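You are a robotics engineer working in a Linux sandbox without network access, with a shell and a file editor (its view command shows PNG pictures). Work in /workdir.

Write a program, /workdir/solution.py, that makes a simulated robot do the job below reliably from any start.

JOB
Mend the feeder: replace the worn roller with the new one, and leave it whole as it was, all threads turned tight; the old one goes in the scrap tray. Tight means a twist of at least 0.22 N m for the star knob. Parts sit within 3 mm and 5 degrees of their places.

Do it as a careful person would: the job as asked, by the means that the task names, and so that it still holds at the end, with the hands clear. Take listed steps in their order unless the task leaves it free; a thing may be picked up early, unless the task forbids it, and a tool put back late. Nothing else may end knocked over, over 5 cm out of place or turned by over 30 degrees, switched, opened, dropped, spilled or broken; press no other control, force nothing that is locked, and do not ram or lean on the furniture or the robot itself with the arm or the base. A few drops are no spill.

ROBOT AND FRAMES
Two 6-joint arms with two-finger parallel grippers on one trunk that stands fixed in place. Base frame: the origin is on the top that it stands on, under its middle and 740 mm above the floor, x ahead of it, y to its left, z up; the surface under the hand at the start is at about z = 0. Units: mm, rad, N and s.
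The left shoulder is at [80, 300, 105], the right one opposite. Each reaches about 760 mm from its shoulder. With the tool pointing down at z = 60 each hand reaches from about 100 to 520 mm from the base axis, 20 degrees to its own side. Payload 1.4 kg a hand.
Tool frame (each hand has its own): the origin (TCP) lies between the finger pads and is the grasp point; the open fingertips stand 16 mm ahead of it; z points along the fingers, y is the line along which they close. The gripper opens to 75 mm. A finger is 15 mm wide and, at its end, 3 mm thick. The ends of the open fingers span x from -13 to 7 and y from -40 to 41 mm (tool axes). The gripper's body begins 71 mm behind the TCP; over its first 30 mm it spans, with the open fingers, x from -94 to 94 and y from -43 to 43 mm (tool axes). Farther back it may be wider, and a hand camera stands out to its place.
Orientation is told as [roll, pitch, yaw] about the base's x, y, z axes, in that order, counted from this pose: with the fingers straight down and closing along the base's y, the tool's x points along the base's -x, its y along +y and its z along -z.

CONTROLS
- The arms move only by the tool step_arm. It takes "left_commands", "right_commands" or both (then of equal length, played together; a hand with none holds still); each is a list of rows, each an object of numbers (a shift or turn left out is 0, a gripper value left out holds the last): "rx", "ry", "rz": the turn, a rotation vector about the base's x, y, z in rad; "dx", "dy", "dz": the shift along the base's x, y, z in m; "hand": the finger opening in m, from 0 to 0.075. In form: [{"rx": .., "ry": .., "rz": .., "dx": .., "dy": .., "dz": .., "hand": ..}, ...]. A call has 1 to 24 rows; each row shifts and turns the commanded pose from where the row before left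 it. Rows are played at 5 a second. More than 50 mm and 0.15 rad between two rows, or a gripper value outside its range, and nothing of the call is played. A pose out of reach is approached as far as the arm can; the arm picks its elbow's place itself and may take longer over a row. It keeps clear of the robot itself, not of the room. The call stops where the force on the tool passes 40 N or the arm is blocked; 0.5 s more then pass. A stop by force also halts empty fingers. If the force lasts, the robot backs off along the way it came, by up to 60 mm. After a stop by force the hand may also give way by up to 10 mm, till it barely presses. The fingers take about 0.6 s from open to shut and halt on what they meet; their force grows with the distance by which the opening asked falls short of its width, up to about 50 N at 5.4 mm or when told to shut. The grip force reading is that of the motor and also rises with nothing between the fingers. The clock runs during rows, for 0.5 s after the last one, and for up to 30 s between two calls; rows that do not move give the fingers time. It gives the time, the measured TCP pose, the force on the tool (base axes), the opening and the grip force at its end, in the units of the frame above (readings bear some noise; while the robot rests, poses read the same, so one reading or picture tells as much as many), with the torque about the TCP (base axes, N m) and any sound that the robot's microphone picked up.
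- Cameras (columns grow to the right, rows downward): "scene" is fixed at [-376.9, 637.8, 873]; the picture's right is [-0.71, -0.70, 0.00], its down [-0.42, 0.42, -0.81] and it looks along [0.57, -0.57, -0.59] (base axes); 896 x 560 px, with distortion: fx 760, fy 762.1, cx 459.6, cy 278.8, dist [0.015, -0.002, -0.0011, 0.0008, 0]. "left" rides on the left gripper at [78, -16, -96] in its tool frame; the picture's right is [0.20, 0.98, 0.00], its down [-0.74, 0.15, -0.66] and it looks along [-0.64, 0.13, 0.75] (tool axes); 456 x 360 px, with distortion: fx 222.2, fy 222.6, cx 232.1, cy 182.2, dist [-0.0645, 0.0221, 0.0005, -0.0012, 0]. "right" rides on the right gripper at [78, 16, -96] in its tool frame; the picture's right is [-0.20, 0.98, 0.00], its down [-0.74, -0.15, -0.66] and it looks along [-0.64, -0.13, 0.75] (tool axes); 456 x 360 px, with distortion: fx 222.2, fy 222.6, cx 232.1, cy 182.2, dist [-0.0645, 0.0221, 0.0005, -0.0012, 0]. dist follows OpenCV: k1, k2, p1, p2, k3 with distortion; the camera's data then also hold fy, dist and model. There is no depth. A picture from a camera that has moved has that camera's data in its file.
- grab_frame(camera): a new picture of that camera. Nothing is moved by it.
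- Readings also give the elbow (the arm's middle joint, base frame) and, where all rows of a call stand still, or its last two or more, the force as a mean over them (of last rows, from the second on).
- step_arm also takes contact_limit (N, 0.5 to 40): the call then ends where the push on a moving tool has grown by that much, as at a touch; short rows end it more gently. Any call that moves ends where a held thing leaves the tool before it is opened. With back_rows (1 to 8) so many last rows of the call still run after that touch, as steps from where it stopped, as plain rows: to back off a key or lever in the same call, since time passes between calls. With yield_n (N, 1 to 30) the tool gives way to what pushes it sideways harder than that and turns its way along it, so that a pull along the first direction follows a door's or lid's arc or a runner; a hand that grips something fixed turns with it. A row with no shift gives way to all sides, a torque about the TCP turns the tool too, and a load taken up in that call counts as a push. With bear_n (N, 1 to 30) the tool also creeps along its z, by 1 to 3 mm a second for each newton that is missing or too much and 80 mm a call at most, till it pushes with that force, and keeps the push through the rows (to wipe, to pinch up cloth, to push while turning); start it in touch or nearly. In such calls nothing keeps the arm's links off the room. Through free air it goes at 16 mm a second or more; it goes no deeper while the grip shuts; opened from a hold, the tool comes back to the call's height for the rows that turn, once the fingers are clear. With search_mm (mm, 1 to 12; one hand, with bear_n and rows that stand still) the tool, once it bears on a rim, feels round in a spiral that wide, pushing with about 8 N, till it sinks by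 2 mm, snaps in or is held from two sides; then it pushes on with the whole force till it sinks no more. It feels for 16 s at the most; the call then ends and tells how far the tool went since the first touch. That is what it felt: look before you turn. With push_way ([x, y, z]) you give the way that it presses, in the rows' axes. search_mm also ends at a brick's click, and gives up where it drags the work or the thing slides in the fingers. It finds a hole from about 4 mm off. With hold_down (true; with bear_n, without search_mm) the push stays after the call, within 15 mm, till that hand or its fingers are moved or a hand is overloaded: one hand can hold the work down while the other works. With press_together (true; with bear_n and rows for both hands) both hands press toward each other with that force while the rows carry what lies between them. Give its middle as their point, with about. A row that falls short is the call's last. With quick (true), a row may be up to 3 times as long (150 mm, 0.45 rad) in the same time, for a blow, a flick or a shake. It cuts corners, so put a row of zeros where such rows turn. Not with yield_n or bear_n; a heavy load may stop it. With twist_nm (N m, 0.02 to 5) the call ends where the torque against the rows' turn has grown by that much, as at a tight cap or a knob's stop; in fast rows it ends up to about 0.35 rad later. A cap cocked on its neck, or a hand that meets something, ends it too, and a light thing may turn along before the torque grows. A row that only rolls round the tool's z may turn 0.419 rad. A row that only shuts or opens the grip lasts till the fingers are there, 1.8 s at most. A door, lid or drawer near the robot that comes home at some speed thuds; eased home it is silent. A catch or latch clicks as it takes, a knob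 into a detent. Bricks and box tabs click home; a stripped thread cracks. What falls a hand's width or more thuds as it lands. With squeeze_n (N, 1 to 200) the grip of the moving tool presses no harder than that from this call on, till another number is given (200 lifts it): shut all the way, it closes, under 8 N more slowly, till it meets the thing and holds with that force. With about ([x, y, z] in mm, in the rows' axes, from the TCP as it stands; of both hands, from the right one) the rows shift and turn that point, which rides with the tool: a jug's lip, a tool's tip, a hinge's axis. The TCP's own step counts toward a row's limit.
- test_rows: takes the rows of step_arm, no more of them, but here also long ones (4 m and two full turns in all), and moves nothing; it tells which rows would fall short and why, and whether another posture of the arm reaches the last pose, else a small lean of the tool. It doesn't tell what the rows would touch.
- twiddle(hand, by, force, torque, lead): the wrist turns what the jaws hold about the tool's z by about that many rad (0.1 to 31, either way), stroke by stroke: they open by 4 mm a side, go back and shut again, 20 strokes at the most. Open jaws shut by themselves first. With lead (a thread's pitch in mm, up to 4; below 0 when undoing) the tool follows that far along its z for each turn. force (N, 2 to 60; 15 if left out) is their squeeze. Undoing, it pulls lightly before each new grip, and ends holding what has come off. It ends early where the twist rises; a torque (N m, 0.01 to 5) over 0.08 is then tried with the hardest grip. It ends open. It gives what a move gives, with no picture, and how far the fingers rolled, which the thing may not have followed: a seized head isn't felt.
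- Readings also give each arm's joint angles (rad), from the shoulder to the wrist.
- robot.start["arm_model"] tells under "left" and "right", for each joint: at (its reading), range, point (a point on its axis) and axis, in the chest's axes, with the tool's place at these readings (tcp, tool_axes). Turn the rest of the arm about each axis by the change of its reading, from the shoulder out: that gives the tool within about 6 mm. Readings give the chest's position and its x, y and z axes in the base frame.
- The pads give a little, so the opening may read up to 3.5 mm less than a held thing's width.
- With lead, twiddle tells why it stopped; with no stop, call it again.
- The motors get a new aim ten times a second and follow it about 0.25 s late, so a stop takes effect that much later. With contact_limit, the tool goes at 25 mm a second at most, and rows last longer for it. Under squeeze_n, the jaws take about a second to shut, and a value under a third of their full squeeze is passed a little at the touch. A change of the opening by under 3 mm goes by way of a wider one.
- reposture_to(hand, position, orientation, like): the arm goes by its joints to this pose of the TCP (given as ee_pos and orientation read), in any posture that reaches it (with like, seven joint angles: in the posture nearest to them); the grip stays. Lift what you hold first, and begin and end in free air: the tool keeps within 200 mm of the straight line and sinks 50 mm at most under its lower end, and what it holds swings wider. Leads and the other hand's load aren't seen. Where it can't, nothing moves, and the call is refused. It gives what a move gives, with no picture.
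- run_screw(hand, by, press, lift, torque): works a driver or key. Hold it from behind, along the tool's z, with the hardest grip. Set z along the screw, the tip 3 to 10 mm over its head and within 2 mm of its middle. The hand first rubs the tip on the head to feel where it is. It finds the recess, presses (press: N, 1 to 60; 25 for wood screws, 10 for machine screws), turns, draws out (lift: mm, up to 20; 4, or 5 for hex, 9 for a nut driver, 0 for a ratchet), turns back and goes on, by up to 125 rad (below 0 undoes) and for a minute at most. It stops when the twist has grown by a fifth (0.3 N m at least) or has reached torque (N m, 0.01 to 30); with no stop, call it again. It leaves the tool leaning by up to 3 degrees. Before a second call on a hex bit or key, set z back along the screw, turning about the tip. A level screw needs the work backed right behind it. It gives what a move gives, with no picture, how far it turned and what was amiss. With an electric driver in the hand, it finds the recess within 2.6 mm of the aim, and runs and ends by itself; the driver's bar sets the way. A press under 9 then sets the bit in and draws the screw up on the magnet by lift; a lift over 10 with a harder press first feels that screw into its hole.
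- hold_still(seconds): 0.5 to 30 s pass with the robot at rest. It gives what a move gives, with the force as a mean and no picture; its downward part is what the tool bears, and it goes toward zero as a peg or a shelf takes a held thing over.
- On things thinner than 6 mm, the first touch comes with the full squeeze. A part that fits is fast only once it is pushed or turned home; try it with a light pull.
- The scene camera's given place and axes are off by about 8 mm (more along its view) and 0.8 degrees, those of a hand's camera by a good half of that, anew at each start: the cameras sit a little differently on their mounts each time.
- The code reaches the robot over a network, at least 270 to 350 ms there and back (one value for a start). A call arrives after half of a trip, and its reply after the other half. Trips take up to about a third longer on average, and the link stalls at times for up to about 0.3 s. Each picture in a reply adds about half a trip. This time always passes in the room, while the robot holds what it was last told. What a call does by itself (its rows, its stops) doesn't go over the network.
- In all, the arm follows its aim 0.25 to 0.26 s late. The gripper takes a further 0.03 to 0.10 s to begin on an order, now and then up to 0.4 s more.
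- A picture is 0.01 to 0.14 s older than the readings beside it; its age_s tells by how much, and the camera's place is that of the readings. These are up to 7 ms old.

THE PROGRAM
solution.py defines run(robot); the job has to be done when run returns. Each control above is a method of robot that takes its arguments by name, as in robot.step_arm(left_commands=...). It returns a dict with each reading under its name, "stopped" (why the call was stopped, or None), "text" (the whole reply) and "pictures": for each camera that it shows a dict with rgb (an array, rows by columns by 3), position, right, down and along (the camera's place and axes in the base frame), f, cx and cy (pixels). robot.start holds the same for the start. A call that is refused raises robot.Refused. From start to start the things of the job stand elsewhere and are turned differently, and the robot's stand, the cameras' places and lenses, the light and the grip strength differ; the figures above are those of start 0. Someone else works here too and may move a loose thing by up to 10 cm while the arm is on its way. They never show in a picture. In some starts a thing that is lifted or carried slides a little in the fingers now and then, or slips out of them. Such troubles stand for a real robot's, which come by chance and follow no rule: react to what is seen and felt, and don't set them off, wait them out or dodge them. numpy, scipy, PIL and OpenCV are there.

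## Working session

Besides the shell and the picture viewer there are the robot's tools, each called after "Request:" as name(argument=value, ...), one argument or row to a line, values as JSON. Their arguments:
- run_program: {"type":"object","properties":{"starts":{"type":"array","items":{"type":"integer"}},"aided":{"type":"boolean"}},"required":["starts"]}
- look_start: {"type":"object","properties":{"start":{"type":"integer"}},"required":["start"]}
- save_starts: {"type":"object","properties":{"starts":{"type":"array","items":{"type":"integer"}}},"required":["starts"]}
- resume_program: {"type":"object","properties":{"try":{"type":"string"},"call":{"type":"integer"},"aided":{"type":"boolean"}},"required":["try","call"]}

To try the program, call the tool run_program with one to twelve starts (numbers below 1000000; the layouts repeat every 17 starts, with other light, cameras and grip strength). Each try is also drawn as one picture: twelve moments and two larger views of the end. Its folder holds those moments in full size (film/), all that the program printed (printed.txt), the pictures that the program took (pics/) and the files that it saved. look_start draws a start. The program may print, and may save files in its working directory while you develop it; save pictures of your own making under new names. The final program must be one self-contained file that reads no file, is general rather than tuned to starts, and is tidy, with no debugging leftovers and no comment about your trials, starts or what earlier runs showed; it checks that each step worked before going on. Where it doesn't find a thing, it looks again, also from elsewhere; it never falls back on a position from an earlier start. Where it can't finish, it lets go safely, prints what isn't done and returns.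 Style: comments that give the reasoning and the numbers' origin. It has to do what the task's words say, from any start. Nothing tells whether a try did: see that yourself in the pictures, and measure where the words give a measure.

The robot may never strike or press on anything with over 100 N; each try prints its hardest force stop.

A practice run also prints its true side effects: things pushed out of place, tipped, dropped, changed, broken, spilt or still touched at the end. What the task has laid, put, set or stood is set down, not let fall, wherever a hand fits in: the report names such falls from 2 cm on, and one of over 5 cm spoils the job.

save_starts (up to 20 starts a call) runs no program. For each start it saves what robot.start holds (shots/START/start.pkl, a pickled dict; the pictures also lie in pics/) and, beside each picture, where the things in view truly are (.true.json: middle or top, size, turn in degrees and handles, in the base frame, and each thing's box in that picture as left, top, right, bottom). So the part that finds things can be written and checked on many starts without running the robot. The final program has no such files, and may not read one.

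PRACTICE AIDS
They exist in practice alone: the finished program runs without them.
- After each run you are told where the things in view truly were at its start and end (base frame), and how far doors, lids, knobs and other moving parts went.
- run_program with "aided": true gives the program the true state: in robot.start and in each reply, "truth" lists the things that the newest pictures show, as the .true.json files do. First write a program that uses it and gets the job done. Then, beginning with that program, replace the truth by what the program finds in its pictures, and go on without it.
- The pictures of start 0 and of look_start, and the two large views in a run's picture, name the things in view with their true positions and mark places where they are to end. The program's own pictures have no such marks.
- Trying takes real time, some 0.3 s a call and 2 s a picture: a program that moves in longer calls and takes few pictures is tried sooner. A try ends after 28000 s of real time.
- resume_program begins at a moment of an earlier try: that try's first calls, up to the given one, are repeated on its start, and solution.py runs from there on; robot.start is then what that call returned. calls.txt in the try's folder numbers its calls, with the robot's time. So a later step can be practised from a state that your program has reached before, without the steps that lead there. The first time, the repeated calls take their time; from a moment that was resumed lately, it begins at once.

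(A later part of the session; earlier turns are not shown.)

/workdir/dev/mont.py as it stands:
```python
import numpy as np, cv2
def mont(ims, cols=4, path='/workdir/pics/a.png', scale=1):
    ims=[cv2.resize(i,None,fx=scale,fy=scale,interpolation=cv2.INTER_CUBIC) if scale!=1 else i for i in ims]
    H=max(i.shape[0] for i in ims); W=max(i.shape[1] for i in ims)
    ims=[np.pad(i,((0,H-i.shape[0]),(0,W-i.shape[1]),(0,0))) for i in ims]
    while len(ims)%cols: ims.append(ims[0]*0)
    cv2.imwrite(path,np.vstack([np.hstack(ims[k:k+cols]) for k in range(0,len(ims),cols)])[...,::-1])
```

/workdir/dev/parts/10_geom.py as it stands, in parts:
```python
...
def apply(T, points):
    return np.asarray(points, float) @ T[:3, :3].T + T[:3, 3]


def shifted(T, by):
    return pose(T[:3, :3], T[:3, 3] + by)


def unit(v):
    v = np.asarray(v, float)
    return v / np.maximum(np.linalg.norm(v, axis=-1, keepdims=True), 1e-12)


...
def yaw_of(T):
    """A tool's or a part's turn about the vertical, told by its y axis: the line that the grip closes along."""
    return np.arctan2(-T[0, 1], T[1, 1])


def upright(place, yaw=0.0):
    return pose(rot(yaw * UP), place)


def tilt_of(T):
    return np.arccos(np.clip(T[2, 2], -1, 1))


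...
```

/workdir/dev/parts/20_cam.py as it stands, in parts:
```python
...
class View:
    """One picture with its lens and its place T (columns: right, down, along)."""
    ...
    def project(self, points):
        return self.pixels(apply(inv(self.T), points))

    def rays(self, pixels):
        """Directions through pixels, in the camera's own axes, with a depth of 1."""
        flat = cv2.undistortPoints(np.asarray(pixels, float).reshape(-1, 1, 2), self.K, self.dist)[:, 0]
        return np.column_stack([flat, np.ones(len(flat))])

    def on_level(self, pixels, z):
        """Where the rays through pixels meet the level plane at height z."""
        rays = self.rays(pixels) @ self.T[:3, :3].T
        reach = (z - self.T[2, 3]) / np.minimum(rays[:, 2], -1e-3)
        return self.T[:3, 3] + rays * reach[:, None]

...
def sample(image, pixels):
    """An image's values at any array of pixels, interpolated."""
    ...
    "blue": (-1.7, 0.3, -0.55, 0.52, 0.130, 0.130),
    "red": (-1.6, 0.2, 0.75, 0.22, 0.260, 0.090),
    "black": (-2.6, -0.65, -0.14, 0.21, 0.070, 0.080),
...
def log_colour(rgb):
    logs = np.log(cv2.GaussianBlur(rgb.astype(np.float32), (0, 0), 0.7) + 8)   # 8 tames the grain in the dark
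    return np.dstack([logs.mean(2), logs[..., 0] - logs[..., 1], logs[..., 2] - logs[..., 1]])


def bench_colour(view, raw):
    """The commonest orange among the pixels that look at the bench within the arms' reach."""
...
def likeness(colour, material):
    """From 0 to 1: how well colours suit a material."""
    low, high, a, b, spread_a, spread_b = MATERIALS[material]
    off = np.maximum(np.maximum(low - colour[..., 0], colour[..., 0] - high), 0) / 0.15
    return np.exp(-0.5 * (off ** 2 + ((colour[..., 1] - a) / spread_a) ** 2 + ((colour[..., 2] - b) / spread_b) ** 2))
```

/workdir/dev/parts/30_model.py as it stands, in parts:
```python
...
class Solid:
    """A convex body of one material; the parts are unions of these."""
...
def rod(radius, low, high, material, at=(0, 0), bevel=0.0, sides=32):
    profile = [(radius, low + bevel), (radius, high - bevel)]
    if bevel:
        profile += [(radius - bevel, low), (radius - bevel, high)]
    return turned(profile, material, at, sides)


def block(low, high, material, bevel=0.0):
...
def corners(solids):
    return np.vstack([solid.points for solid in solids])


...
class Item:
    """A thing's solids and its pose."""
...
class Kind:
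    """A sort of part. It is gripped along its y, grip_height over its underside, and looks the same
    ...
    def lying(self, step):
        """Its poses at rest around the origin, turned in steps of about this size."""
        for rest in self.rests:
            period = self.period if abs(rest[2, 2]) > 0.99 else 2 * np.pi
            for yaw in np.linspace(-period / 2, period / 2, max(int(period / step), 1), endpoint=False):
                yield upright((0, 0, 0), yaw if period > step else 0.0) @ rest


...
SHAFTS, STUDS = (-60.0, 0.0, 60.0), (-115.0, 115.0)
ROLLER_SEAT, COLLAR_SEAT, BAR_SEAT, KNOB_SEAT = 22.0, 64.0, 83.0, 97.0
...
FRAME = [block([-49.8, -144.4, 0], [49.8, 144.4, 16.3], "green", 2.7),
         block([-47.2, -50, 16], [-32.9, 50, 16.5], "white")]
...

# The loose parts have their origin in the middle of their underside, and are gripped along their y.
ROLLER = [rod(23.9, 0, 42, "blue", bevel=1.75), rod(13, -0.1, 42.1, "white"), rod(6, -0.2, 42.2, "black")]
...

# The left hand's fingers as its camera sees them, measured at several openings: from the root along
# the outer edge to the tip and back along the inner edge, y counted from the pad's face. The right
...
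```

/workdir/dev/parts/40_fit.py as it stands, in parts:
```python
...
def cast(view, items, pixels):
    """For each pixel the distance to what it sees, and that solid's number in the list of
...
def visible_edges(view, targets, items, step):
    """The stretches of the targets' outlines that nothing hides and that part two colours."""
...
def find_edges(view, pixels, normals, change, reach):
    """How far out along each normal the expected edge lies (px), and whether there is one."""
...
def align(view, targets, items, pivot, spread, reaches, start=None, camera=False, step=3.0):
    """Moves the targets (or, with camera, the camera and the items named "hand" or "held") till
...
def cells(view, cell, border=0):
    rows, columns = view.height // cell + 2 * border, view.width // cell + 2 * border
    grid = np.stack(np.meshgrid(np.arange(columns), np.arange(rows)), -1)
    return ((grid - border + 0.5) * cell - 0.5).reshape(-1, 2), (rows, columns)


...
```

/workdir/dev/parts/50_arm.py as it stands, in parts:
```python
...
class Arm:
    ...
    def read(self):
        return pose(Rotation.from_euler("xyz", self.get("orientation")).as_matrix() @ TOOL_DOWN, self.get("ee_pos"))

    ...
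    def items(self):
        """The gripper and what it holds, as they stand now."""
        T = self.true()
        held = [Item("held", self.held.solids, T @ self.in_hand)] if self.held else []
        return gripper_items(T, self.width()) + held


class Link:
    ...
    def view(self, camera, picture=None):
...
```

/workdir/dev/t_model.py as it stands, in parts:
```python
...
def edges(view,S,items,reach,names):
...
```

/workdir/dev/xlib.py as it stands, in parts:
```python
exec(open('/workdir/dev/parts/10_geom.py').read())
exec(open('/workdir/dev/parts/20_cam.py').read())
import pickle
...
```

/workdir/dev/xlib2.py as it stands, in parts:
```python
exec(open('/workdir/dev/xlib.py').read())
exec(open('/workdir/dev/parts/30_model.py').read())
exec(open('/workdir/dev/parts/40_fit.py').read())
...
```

View /workdir/pics/a.png

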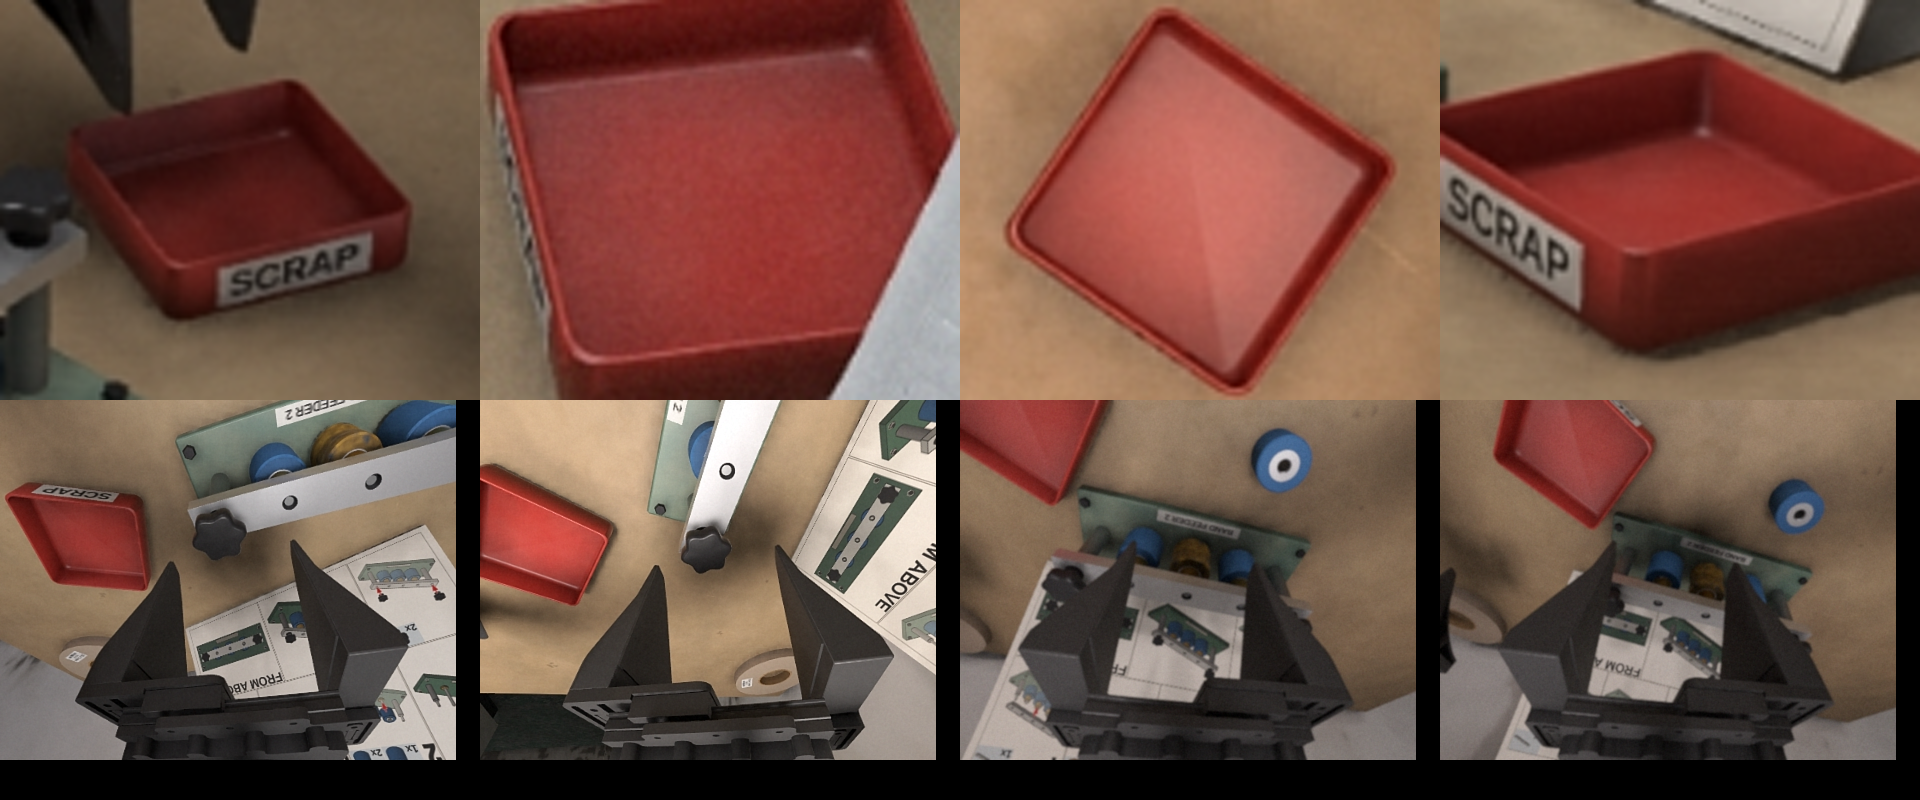

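```bash
cd /workdir/dev/parts; python3 - <<'E'
s=open('20_cam.py').read()
s=s.replace('"red": (-1.6, 0.2, 0.75, 0.22, 0.260, 0.090)','"red": (-1.6, 0.4, 0.68, 0.14, 0.240, 0.075)')
open('20_cam.py','w').write(s)
s=open('30_model.py').read()
a=s.index('# The loose parts have their origin'); b=s.index("# The left hand's fingers")
s=s[:a]+'''# The loose parts have their origin in the middle of their underside. A grip height leaves the finger
# tips, 6 mm below it, clear of what the part stands on. A knob on its side leans on its hub, at 64 degrees.
HUB = [rod(13, 0.0, 0.3, "white"), rod(13, 41.9, 42.2, "white"), rod(6, -0.1, 0.3, "black"), rod(6, 42, 42.3, "black")]
HOLES = [rod(5.5 if x in SHAFTS else 4.8, -0.05, 14.05, "black", (x, 0), sides=20) for x in SHAFTS + STUDS]
LOBES = [rod(6.5, 13, 26, "black", (12.5 * np.cos(a), 12.5 * np.sin(a)), 1.5, 16) for a in np.arange(6) * np.pi / 3]
ROUND = 1e-3
ROLLER = Kind([rod(23.9, 0.1, 42.1, "blue", bevel=1.75)] + HUB, ROUND, (0, np.pi / 2), 27)
WORN = Kind([rod(22, 0.1, 42.1, "worn", bevel=2)] + HUB, ROUND, (0, np.pi / 2), 27)
COLLAR = Kind([rod(12, 0, 18, "brass")], ROUND, (0, np.pi / 2), 10)
BAR = Kind([block([-135, -16, 0], [135, 16, 14], "alu")] + HOLES, np.pi, (0, np.pi / 2), 9)
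KNOB = Kind([rod(10, 0, 13, "black"), rod(15, 13, 26, "black", bevel=1.5, sides=18)] + LOBES,
            np.pi / 3, (0, np.pi, np.radians(64)), 14)
TRAY_FLOOR = 4.0
TRAY = Kind([block([-65, -65, 0], [65, 65, TRAY_FLOOR], "red")]
            + [block([-65, a, 0], [65, a + 4, 35], "red") for a in (-65, 61)]
            + [block([a, -65, 0], [a + 4, 65, 35], "red") for a in (-65, 61)], np.pi / 2)

# Where each part sits in the feeder's frame, and the whole feeder as one body to search for.
ROLLER_SEATS = [upright([0, y, ROLLER_SEAT]) for y in SHAFTS]
COLLAR_SEATS = [upright([0, y, COLLAR_SEAT]) for y in SHAFTS]
BAR_SEATS = [upright([0, 0, BAR_SEAT], np.pi / 2)]
KNOB_SEATS = [upright([0, y, KNOB_SEAT], np.pi / 2) for y in STUDS]
FEEDER = Kind(FRAME + [Solid(apply(seat, solid.points), solid.material) for kind, seats in (
    (ROLLER, ROLLER_SEATS), (COLLAR, COLLAR_SEATS), (BAR, BAR_SEATS), (KNOB, KNOB_SEATS))
    for seat in seats for solid in kind.solids[:2]], np.pi)

'''+s[b:]
open('30_model.py','w').write(s)
E
cat > 45_find.py <<'E'

# ---------------------------------------------------------------- finding things by colour and shape

def suits(colour, material):
    """From 0 to 1; full where a colour is within one and a half spreads of the material's."""
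    return np.minimum(likeness(colour, material) / 0.3, 1).astype(np.float32)


def materials_seen(view, items, pixels):
    """For each pixel the material that it should show ("" for the bench), and the height of that point."""
    depth, seen, pairs = cast(view, items, pixels)
    height = view.T[2, 3] + depth * (unit(view.rays(pixels)) @ view.T[2, :3])
    return np.array([solid.material for _, solid in pairs] + [""])[seen], height


def widen(mask, by):
    return cv2.dilate(mask.astype(np.uint8), cv2.getStructuringElement(cv2.MORPH_ELLIPSE, (2 * by + 1,) * 2)) > 0


def patches(view, kind, others, level):
    """Places on the bench where the picture shows a patch of the kind's colour that is about large
    enough, and that none of the known things accounts for."""
    pixels, shape = cells(view, 2)
    coarse, coarse_shape = cells(view, 6)
    known = (materials_seen(view, others, coarse)[0] == kind.material).reshape(coarse_shape)
    known = cv2.resize(widen(known, 1).astype(np.uint8), shape[::-1], interpolation=cv2.INTER_NEAREST)
    places = view.on_level(pixels, level + kind.middle[2]).reshape(shape + (3,))
    near = (np.abs(places[..., 0] - 280) < 380) & (np.abs(places[..., 1]) < 800)
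    mask = (suits(sample(view.colour, pixels), kind.material).reshape(shape) > 0.5) & (known == 0) & near
    count, labels = cv2.connectedComponents(cv2.morphologyEx(mask.astype(np.uint8), cv2.MORPH_OPEN, np.ones((2, 2))))
    area = (2 * np.linalg.norm(places - view.T[:3, 3], axis=2) / view.K[0, 0]) ** 2
    sums = [np.bincount(labels.ravel(), (area * value).ravel(), count)[1:] for value in (1, *places.transpose(2, 0, 1))]
    share = sums[0] / np.prod(np.sort(kind.size)[1:])
    order = [k for k in np.argsort(np.abs(np.log(share))) if 0.06 < share[k] < 6]
    return [np.array([sums[1][k], sums[2][k], 0]) / sums[0][k] + level * UP for k in order]


class Patch:
    """The picture laid flat around a place, at a kind's mid height, to be compared with its shape."""

    def __init__(self, view, kind, others, place, span):
        self.view, self.kind, self.place = view, kind, place
        self.cell = np.clip(kind.size.max() / 28, 1.2, 4.5)
        centre = place + kind.middle
        slant = np.linalg.norm((view.T[:3, 3] - centre)[:2]) / max(view.T[2, 3] - centre[2], 1)
        self.half = int((np.hypot(*kind.size[:2]) / 2 + kind.size[2] * min(slant, 2) * 0.7) / self.cell) + 6
        self.free = int(span / self.cell)
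        steps = np.arange(-self.half - self.free, self.half + self.free + 1) * self.cell
        points = centre + np.dstack([*np.meshgrid(steps, steps), np.zeros((len(steps),) * 2)])
        self.pixels = view.project(points)
        shape, flat = self.pixels.shape[:2], self.pixels.reshape(-1, 2)
        known, height = (a.reshape(shape) for a in materials_seen(view, others, flat))
        hidden = (known != "") & ((height > centre[2] + kind.size[2] / 2) | (known == kind.material))
        self.shown = view.inside(self.pixels) & ~widen(hidden, 2)
        colour = sample(view.colour, self.pixels)
        self.suits = {m: suits(colour, m) for m in {solid.material for solid in kind.solids}}
        self.suits[""] = np.where(known != "", 1 - self.suits[kind.material], suits(colour, "bench"))

    def compare(self, lying):
        """Slides the shape over the picture. Gives the best score and pose, and there the share of the
        shape that is in sight and how much of that, and of a rim around it, has the right colour."""
        size, free = 2 * self.half + 1, self.free
        pixels = self.pixels[free:free + size, free:free + size].reshape(-1, 2)
        seen = materials_seen(self.view, [Item("", self.kind.solids, shifted(lying, self.place))], pixels)[0]
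        seen = seen.reshape(size, size)
        layers = {m: seen == m for m in self.suits}
        layers[""] = widen(seen != "", 5) & ~widen(seen != "", 1)
        score = sum(cv2.matchTemplate((self.suits[m] - 0.45) * self.shown, layer.astype(np.float32), cv2.TM_CCORR)
                    for m, layer in layers.items())
        _, top, _, (column, row) = cv2.minMaxLoc(score)
        window = np.s_[row:row + size, column:column + size]
        shown = self.shown[window]
        right = sum(self.suits[m][window] * layer for m, layer in layers.items())
        inside, rim = shown & (seen != ""), shown & layers[""]
        sight = inside.sum() / max((seen != "").sum(), 1)
        match = right[inside].mean() * right[rim].mean() if inside.any() and rim.any() else 0.0
        return top, shifted(lying, self.place + [(column - free) * self.cell, (row - free) * self.cell, 0]), sight, match


def refine(view, item, others, reaches=(6, 4, 3, 2), shift=5.0, rise=1.0, turn=0.15):
    """Fits a thing that rests on a level to the picture's edges."""
    spread = np.diag(np.array([shift, shift, rise, 0.002, 0.002, turn]) ** 2)
    pivot = apply(item.T, corners(item.solids)).mean(0)
    return align(view, [item], others + [item], pivot, spread, reaches, step=2.0)


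def judge(view, kind, T, others):
    """For a thing that should be at T: the share of it in sight, and how well the colours bear it out."""
    place = np.r_[apply(T, kind.middle)[:2], apply(T, kind.skin)[:, 2].min()]
    return Patch(view, kind, others, place, 0).compare(shifted(T, -place))[2:]


def find(view, kind, others, levels=(0.0,), least=0.4):
    """The pose of a thing of this kind that rests on one of the levels, or None."""
    best, size = (least, None), kind.size.max()
    for level in levels:
        for place in patches(view, kind, others, level)[:5]:
            patch = Patch(view, kind, others, place, 0.6 * size)
            step = np.clip(24 / size, 0.12, 0.3)      # the ends are then 6 mm off at the most
            _, T, sight, match = max((patch.compare(lying) for lying in kind.lying(step)), key=lambda found: found[0])
            if sight < 0.25 or match < 0.6 * least:
                continue
            item = Item("", kind.solids, T)
            refine(view, item, others, (10, 6, 4, 3, 2), rise=0.5)
            for T in (item.T, T):
                sight, match = judge(view, kind, T, others)
                if sight > 0.25 and match > best[0]:
                    best = match + 0.05, T
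    return best[1]
E
cd /workdir; cat > dev/lib.py <<'E'
import glob,time,pickle,json,sys
sys.path.insert(0,'/workdir/dev')
for _f in sorted(glob.glob('/workdir/dev/parts/*.py')): exec(compile(open(_f).read(),_f,'exec'))
from mont import *
np.set_printoptions(precision=2,suppress=True,linewidth=200)
_bench={}
def mkview(pic,key=None):
    v=View(pic); raw=log_colour(v.rgb); b=bench_colour(v,raw)
    if b is None: b=_bench[key]
    _bench[key]=b; v.colour=(raw-b).astype(np.float32); v.bench=b; return v
def thing(truth,name,near=None):
    c=[t for t in truth if t['name']==name and 'centre' in t]
    if near is not None: c.sort(key=lambda t:np.linalg.norm(np.array(t['centre'])[:2]-np.array(near)[:2]))
    return c[0] if c else None
def draw(v,targets,items,k=1,gamma=0.7):
    a=cv2.resize((255*(v.rgb/255.)**gamma).astype('uint8'),None,fx=k,fy=k,interpolation=cv2.INTER_CUBIC)
    e=visible_edges(v,targets,items,2.5) if targets else None
    if e is not None:
        off,found=find_edges(v,e[1],e[2],e[3],2)
        for u,g in zip(e[1],found&(np.abs(off)<1)): cv2.circle(a,tuple(((u+0.5)*k-0.5).round().astype(int).tolist()),0 if k<3 else 1,(0,255,0) if g else (255,0,0),-1)
    return a
LAY={0:((370,-50),(387,272),(395,-341)),1:((370,50),(203,98),(246,-147)),2:((370,300),(324,503),(226,122)),3:((270,300),(126,509),(193,38)),4:((320,250),(202,508),(166,39)),5:((370,50),(357,286),(206,-167)),6:((370,250),(350,496),(300,-91)),7:((370,50),(242,107),(255,-141)),8:((320,300),(211,426),(223,20)),9:((320,300),(134,441),(155,48)),10:((370,50),(354,341),(209,-226)),11:((320,200),(255,461),(275,-47)),12:((320,250),(201,410),(319,-23)),13:((370,150),(215,49),(223,-136)),14:((370,50),(273,200),(416,-234)),15:((370,150),(196,204),(293,-160)),16:((370,200),(230,330),(264,-119))}
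E
cat > dev/t_find.py <<'E'
exec(open('/workdir/dev/lib.py').read())
for s in range(17):
    st=pickle.load(open(f'shots/{s}/start.pkl','rb')); v=mkview(st['pictures']['scene']); others=[]; out=[]
    for kind,tr,least in ((FEEDER,LAY[s][0],0.15),(ROLLER,LAY[s][1],0.4),(TRAY,LAY[s][2],0.4)):
        t=time.time(); T=find(v,kind,others,least=least); t=time.time()-t
        if T is None: out.append(f'none {t:.1f}s'); continue
        out.append(f'{(apply(T,kind.middle)[:2]-tr).round()} y{np.degrees(yaw_of(T)):.0f} t{np.degrees(tilt_of(T)):.0f} {np.round(judge(v,kind,T,others),2)} {t:.1f}s'); others.append(Item('x',kind.solids,T))
    print(s,v.T[:3,3].round(),' | '.join(out))
E
python3 dev/t_find.py
```

```text
0 [-377.  638.  873.] [  8. -14.] y1 t0 [1.  0.6] 3.1s | [ 2. -4.] y-2 t0 [1.   0.66] 0.7s | [ 16. -25.] y-24 t0 [1.   0.81] 0.2s
1 [-227. -483.  750.] [ 5. -6.] y-0 t0 [1.   0.74] 2.7s | [ 6. -4.] y-1 t0 [1.   0.74] 1.0s | [ 9. -6.] y-38 t0 [1.  0.5] 0.1s
2 [-220. -521.  560.] [-19.  12.] y1 t0 [1.   0.69] 2.5s | [-24.  11.] y0 t0 [1.  0.6] 0.7s | [-15.  11.] y32 t0 [1.   0.72] 0.2s
3 [-444. -373.  749.] [25. -6.] y-1 t0 [1.   0.19] 2.1s | [25. -2.] y0 t0 [1.  0.6] 0.6s | [23. -5.] y-28 t0 [1.   0.86] 0.1s
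4 [-452. -309.  707.] [27. 11.] y-0 t0 [1.  0.3] 2.2s | none 1.2s | [23.  9.] y-1 t0 [1.   0.57] 0.2s
5 [122. -40. 998.] [5. 2.] y-0 t0 [1.   0.87] 3.6s | [ 5. -0.] y-2 t0 [1.   0.63] 0.7s | [7. 5.] y-17 t0 [1.   0.79] 0.1s
6 [-256. 1179.  542.] [ 4. -4.] y-0 t0 [1.   0.45] 1.1s | [ 6. -3.] y-2 t0 [1.   0.67] 0.7s | none 0.1s
7 [-228. -450.  650.] [27. -1.] y-1 t0 [1.   0.46] 5.0s | [27. -2.] y2 t0 [1.   0.74] 1.3s | [24.  1.] y-26 t0 [1.   0.51] 0.1s
8 [-504. 1012.  505.] [-25.   9.] y-0 t0 [1.   0.38] 1.0s | [-23.  10.] y0 t0 [1.   0.78] 0.6s | none 0.1s
9 [-553. 1080.  559.] [11. 15.] y0 t0 [1.   0.54] 2.1s | [10. 14.] y-2 t0 [1.   0.67] 0.7s | [12. 18.] y25 t0 [1.   0.47] 0.2s
10 [-19. 811. 385.] [-6.  1.] y-0 t1 [1.   0.68] 4.6s | [-3. -2.] y-0 t0 [1.   0.87] 0.4s | none 0.2s
11 [-311. -416.  689.] [  4. -11.] y-1 t0 [1.   0.69] 2.2s | [  7. -15.] y3 t0 [1.   0.47] 0.6s | [ -2. -12.] y-14 t0 [1.   0.74] 0.1s
12 [-437. -495.  406.] [ 6. 10.] y1 t0 [1.   0.45] 1.3s | none 0.8s | [12. 13.] y-19 t0 [1.   0.74] 0.2s
13 [-122. -569.  738.] [-0. 19.] y0 t0 [1.   0.67] 2.9s | [-1. 17.] y-0 t0 [1.   0.68] 0.5s | none 0.1s
14 [  59. -124. 1002.] [11.  9.] y-0 t0 [1.   0.82] 3.2s | [13.  2.] y-0 t0 [1.   0.74] 0.4s | [7. 9.] y24 t0 [1.   0.65] 0.1s
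15 [-174.  326. 1363.] [ 5. -6.] y-0 t0 [1.   0.55] 2.0s | [ 5. -5.] y1 t0 [1.   0.61] 0.2s | [ 5. -8.] y8 t0 [1.   0.88] 0.1s
16 [-331. -394.  685.] [-5. -5.] y1 t0 [1.   0.59] 2.5s | none 0.4s | [-2. -3.] y-32 t0 [1.   0.74] 0.2s
```

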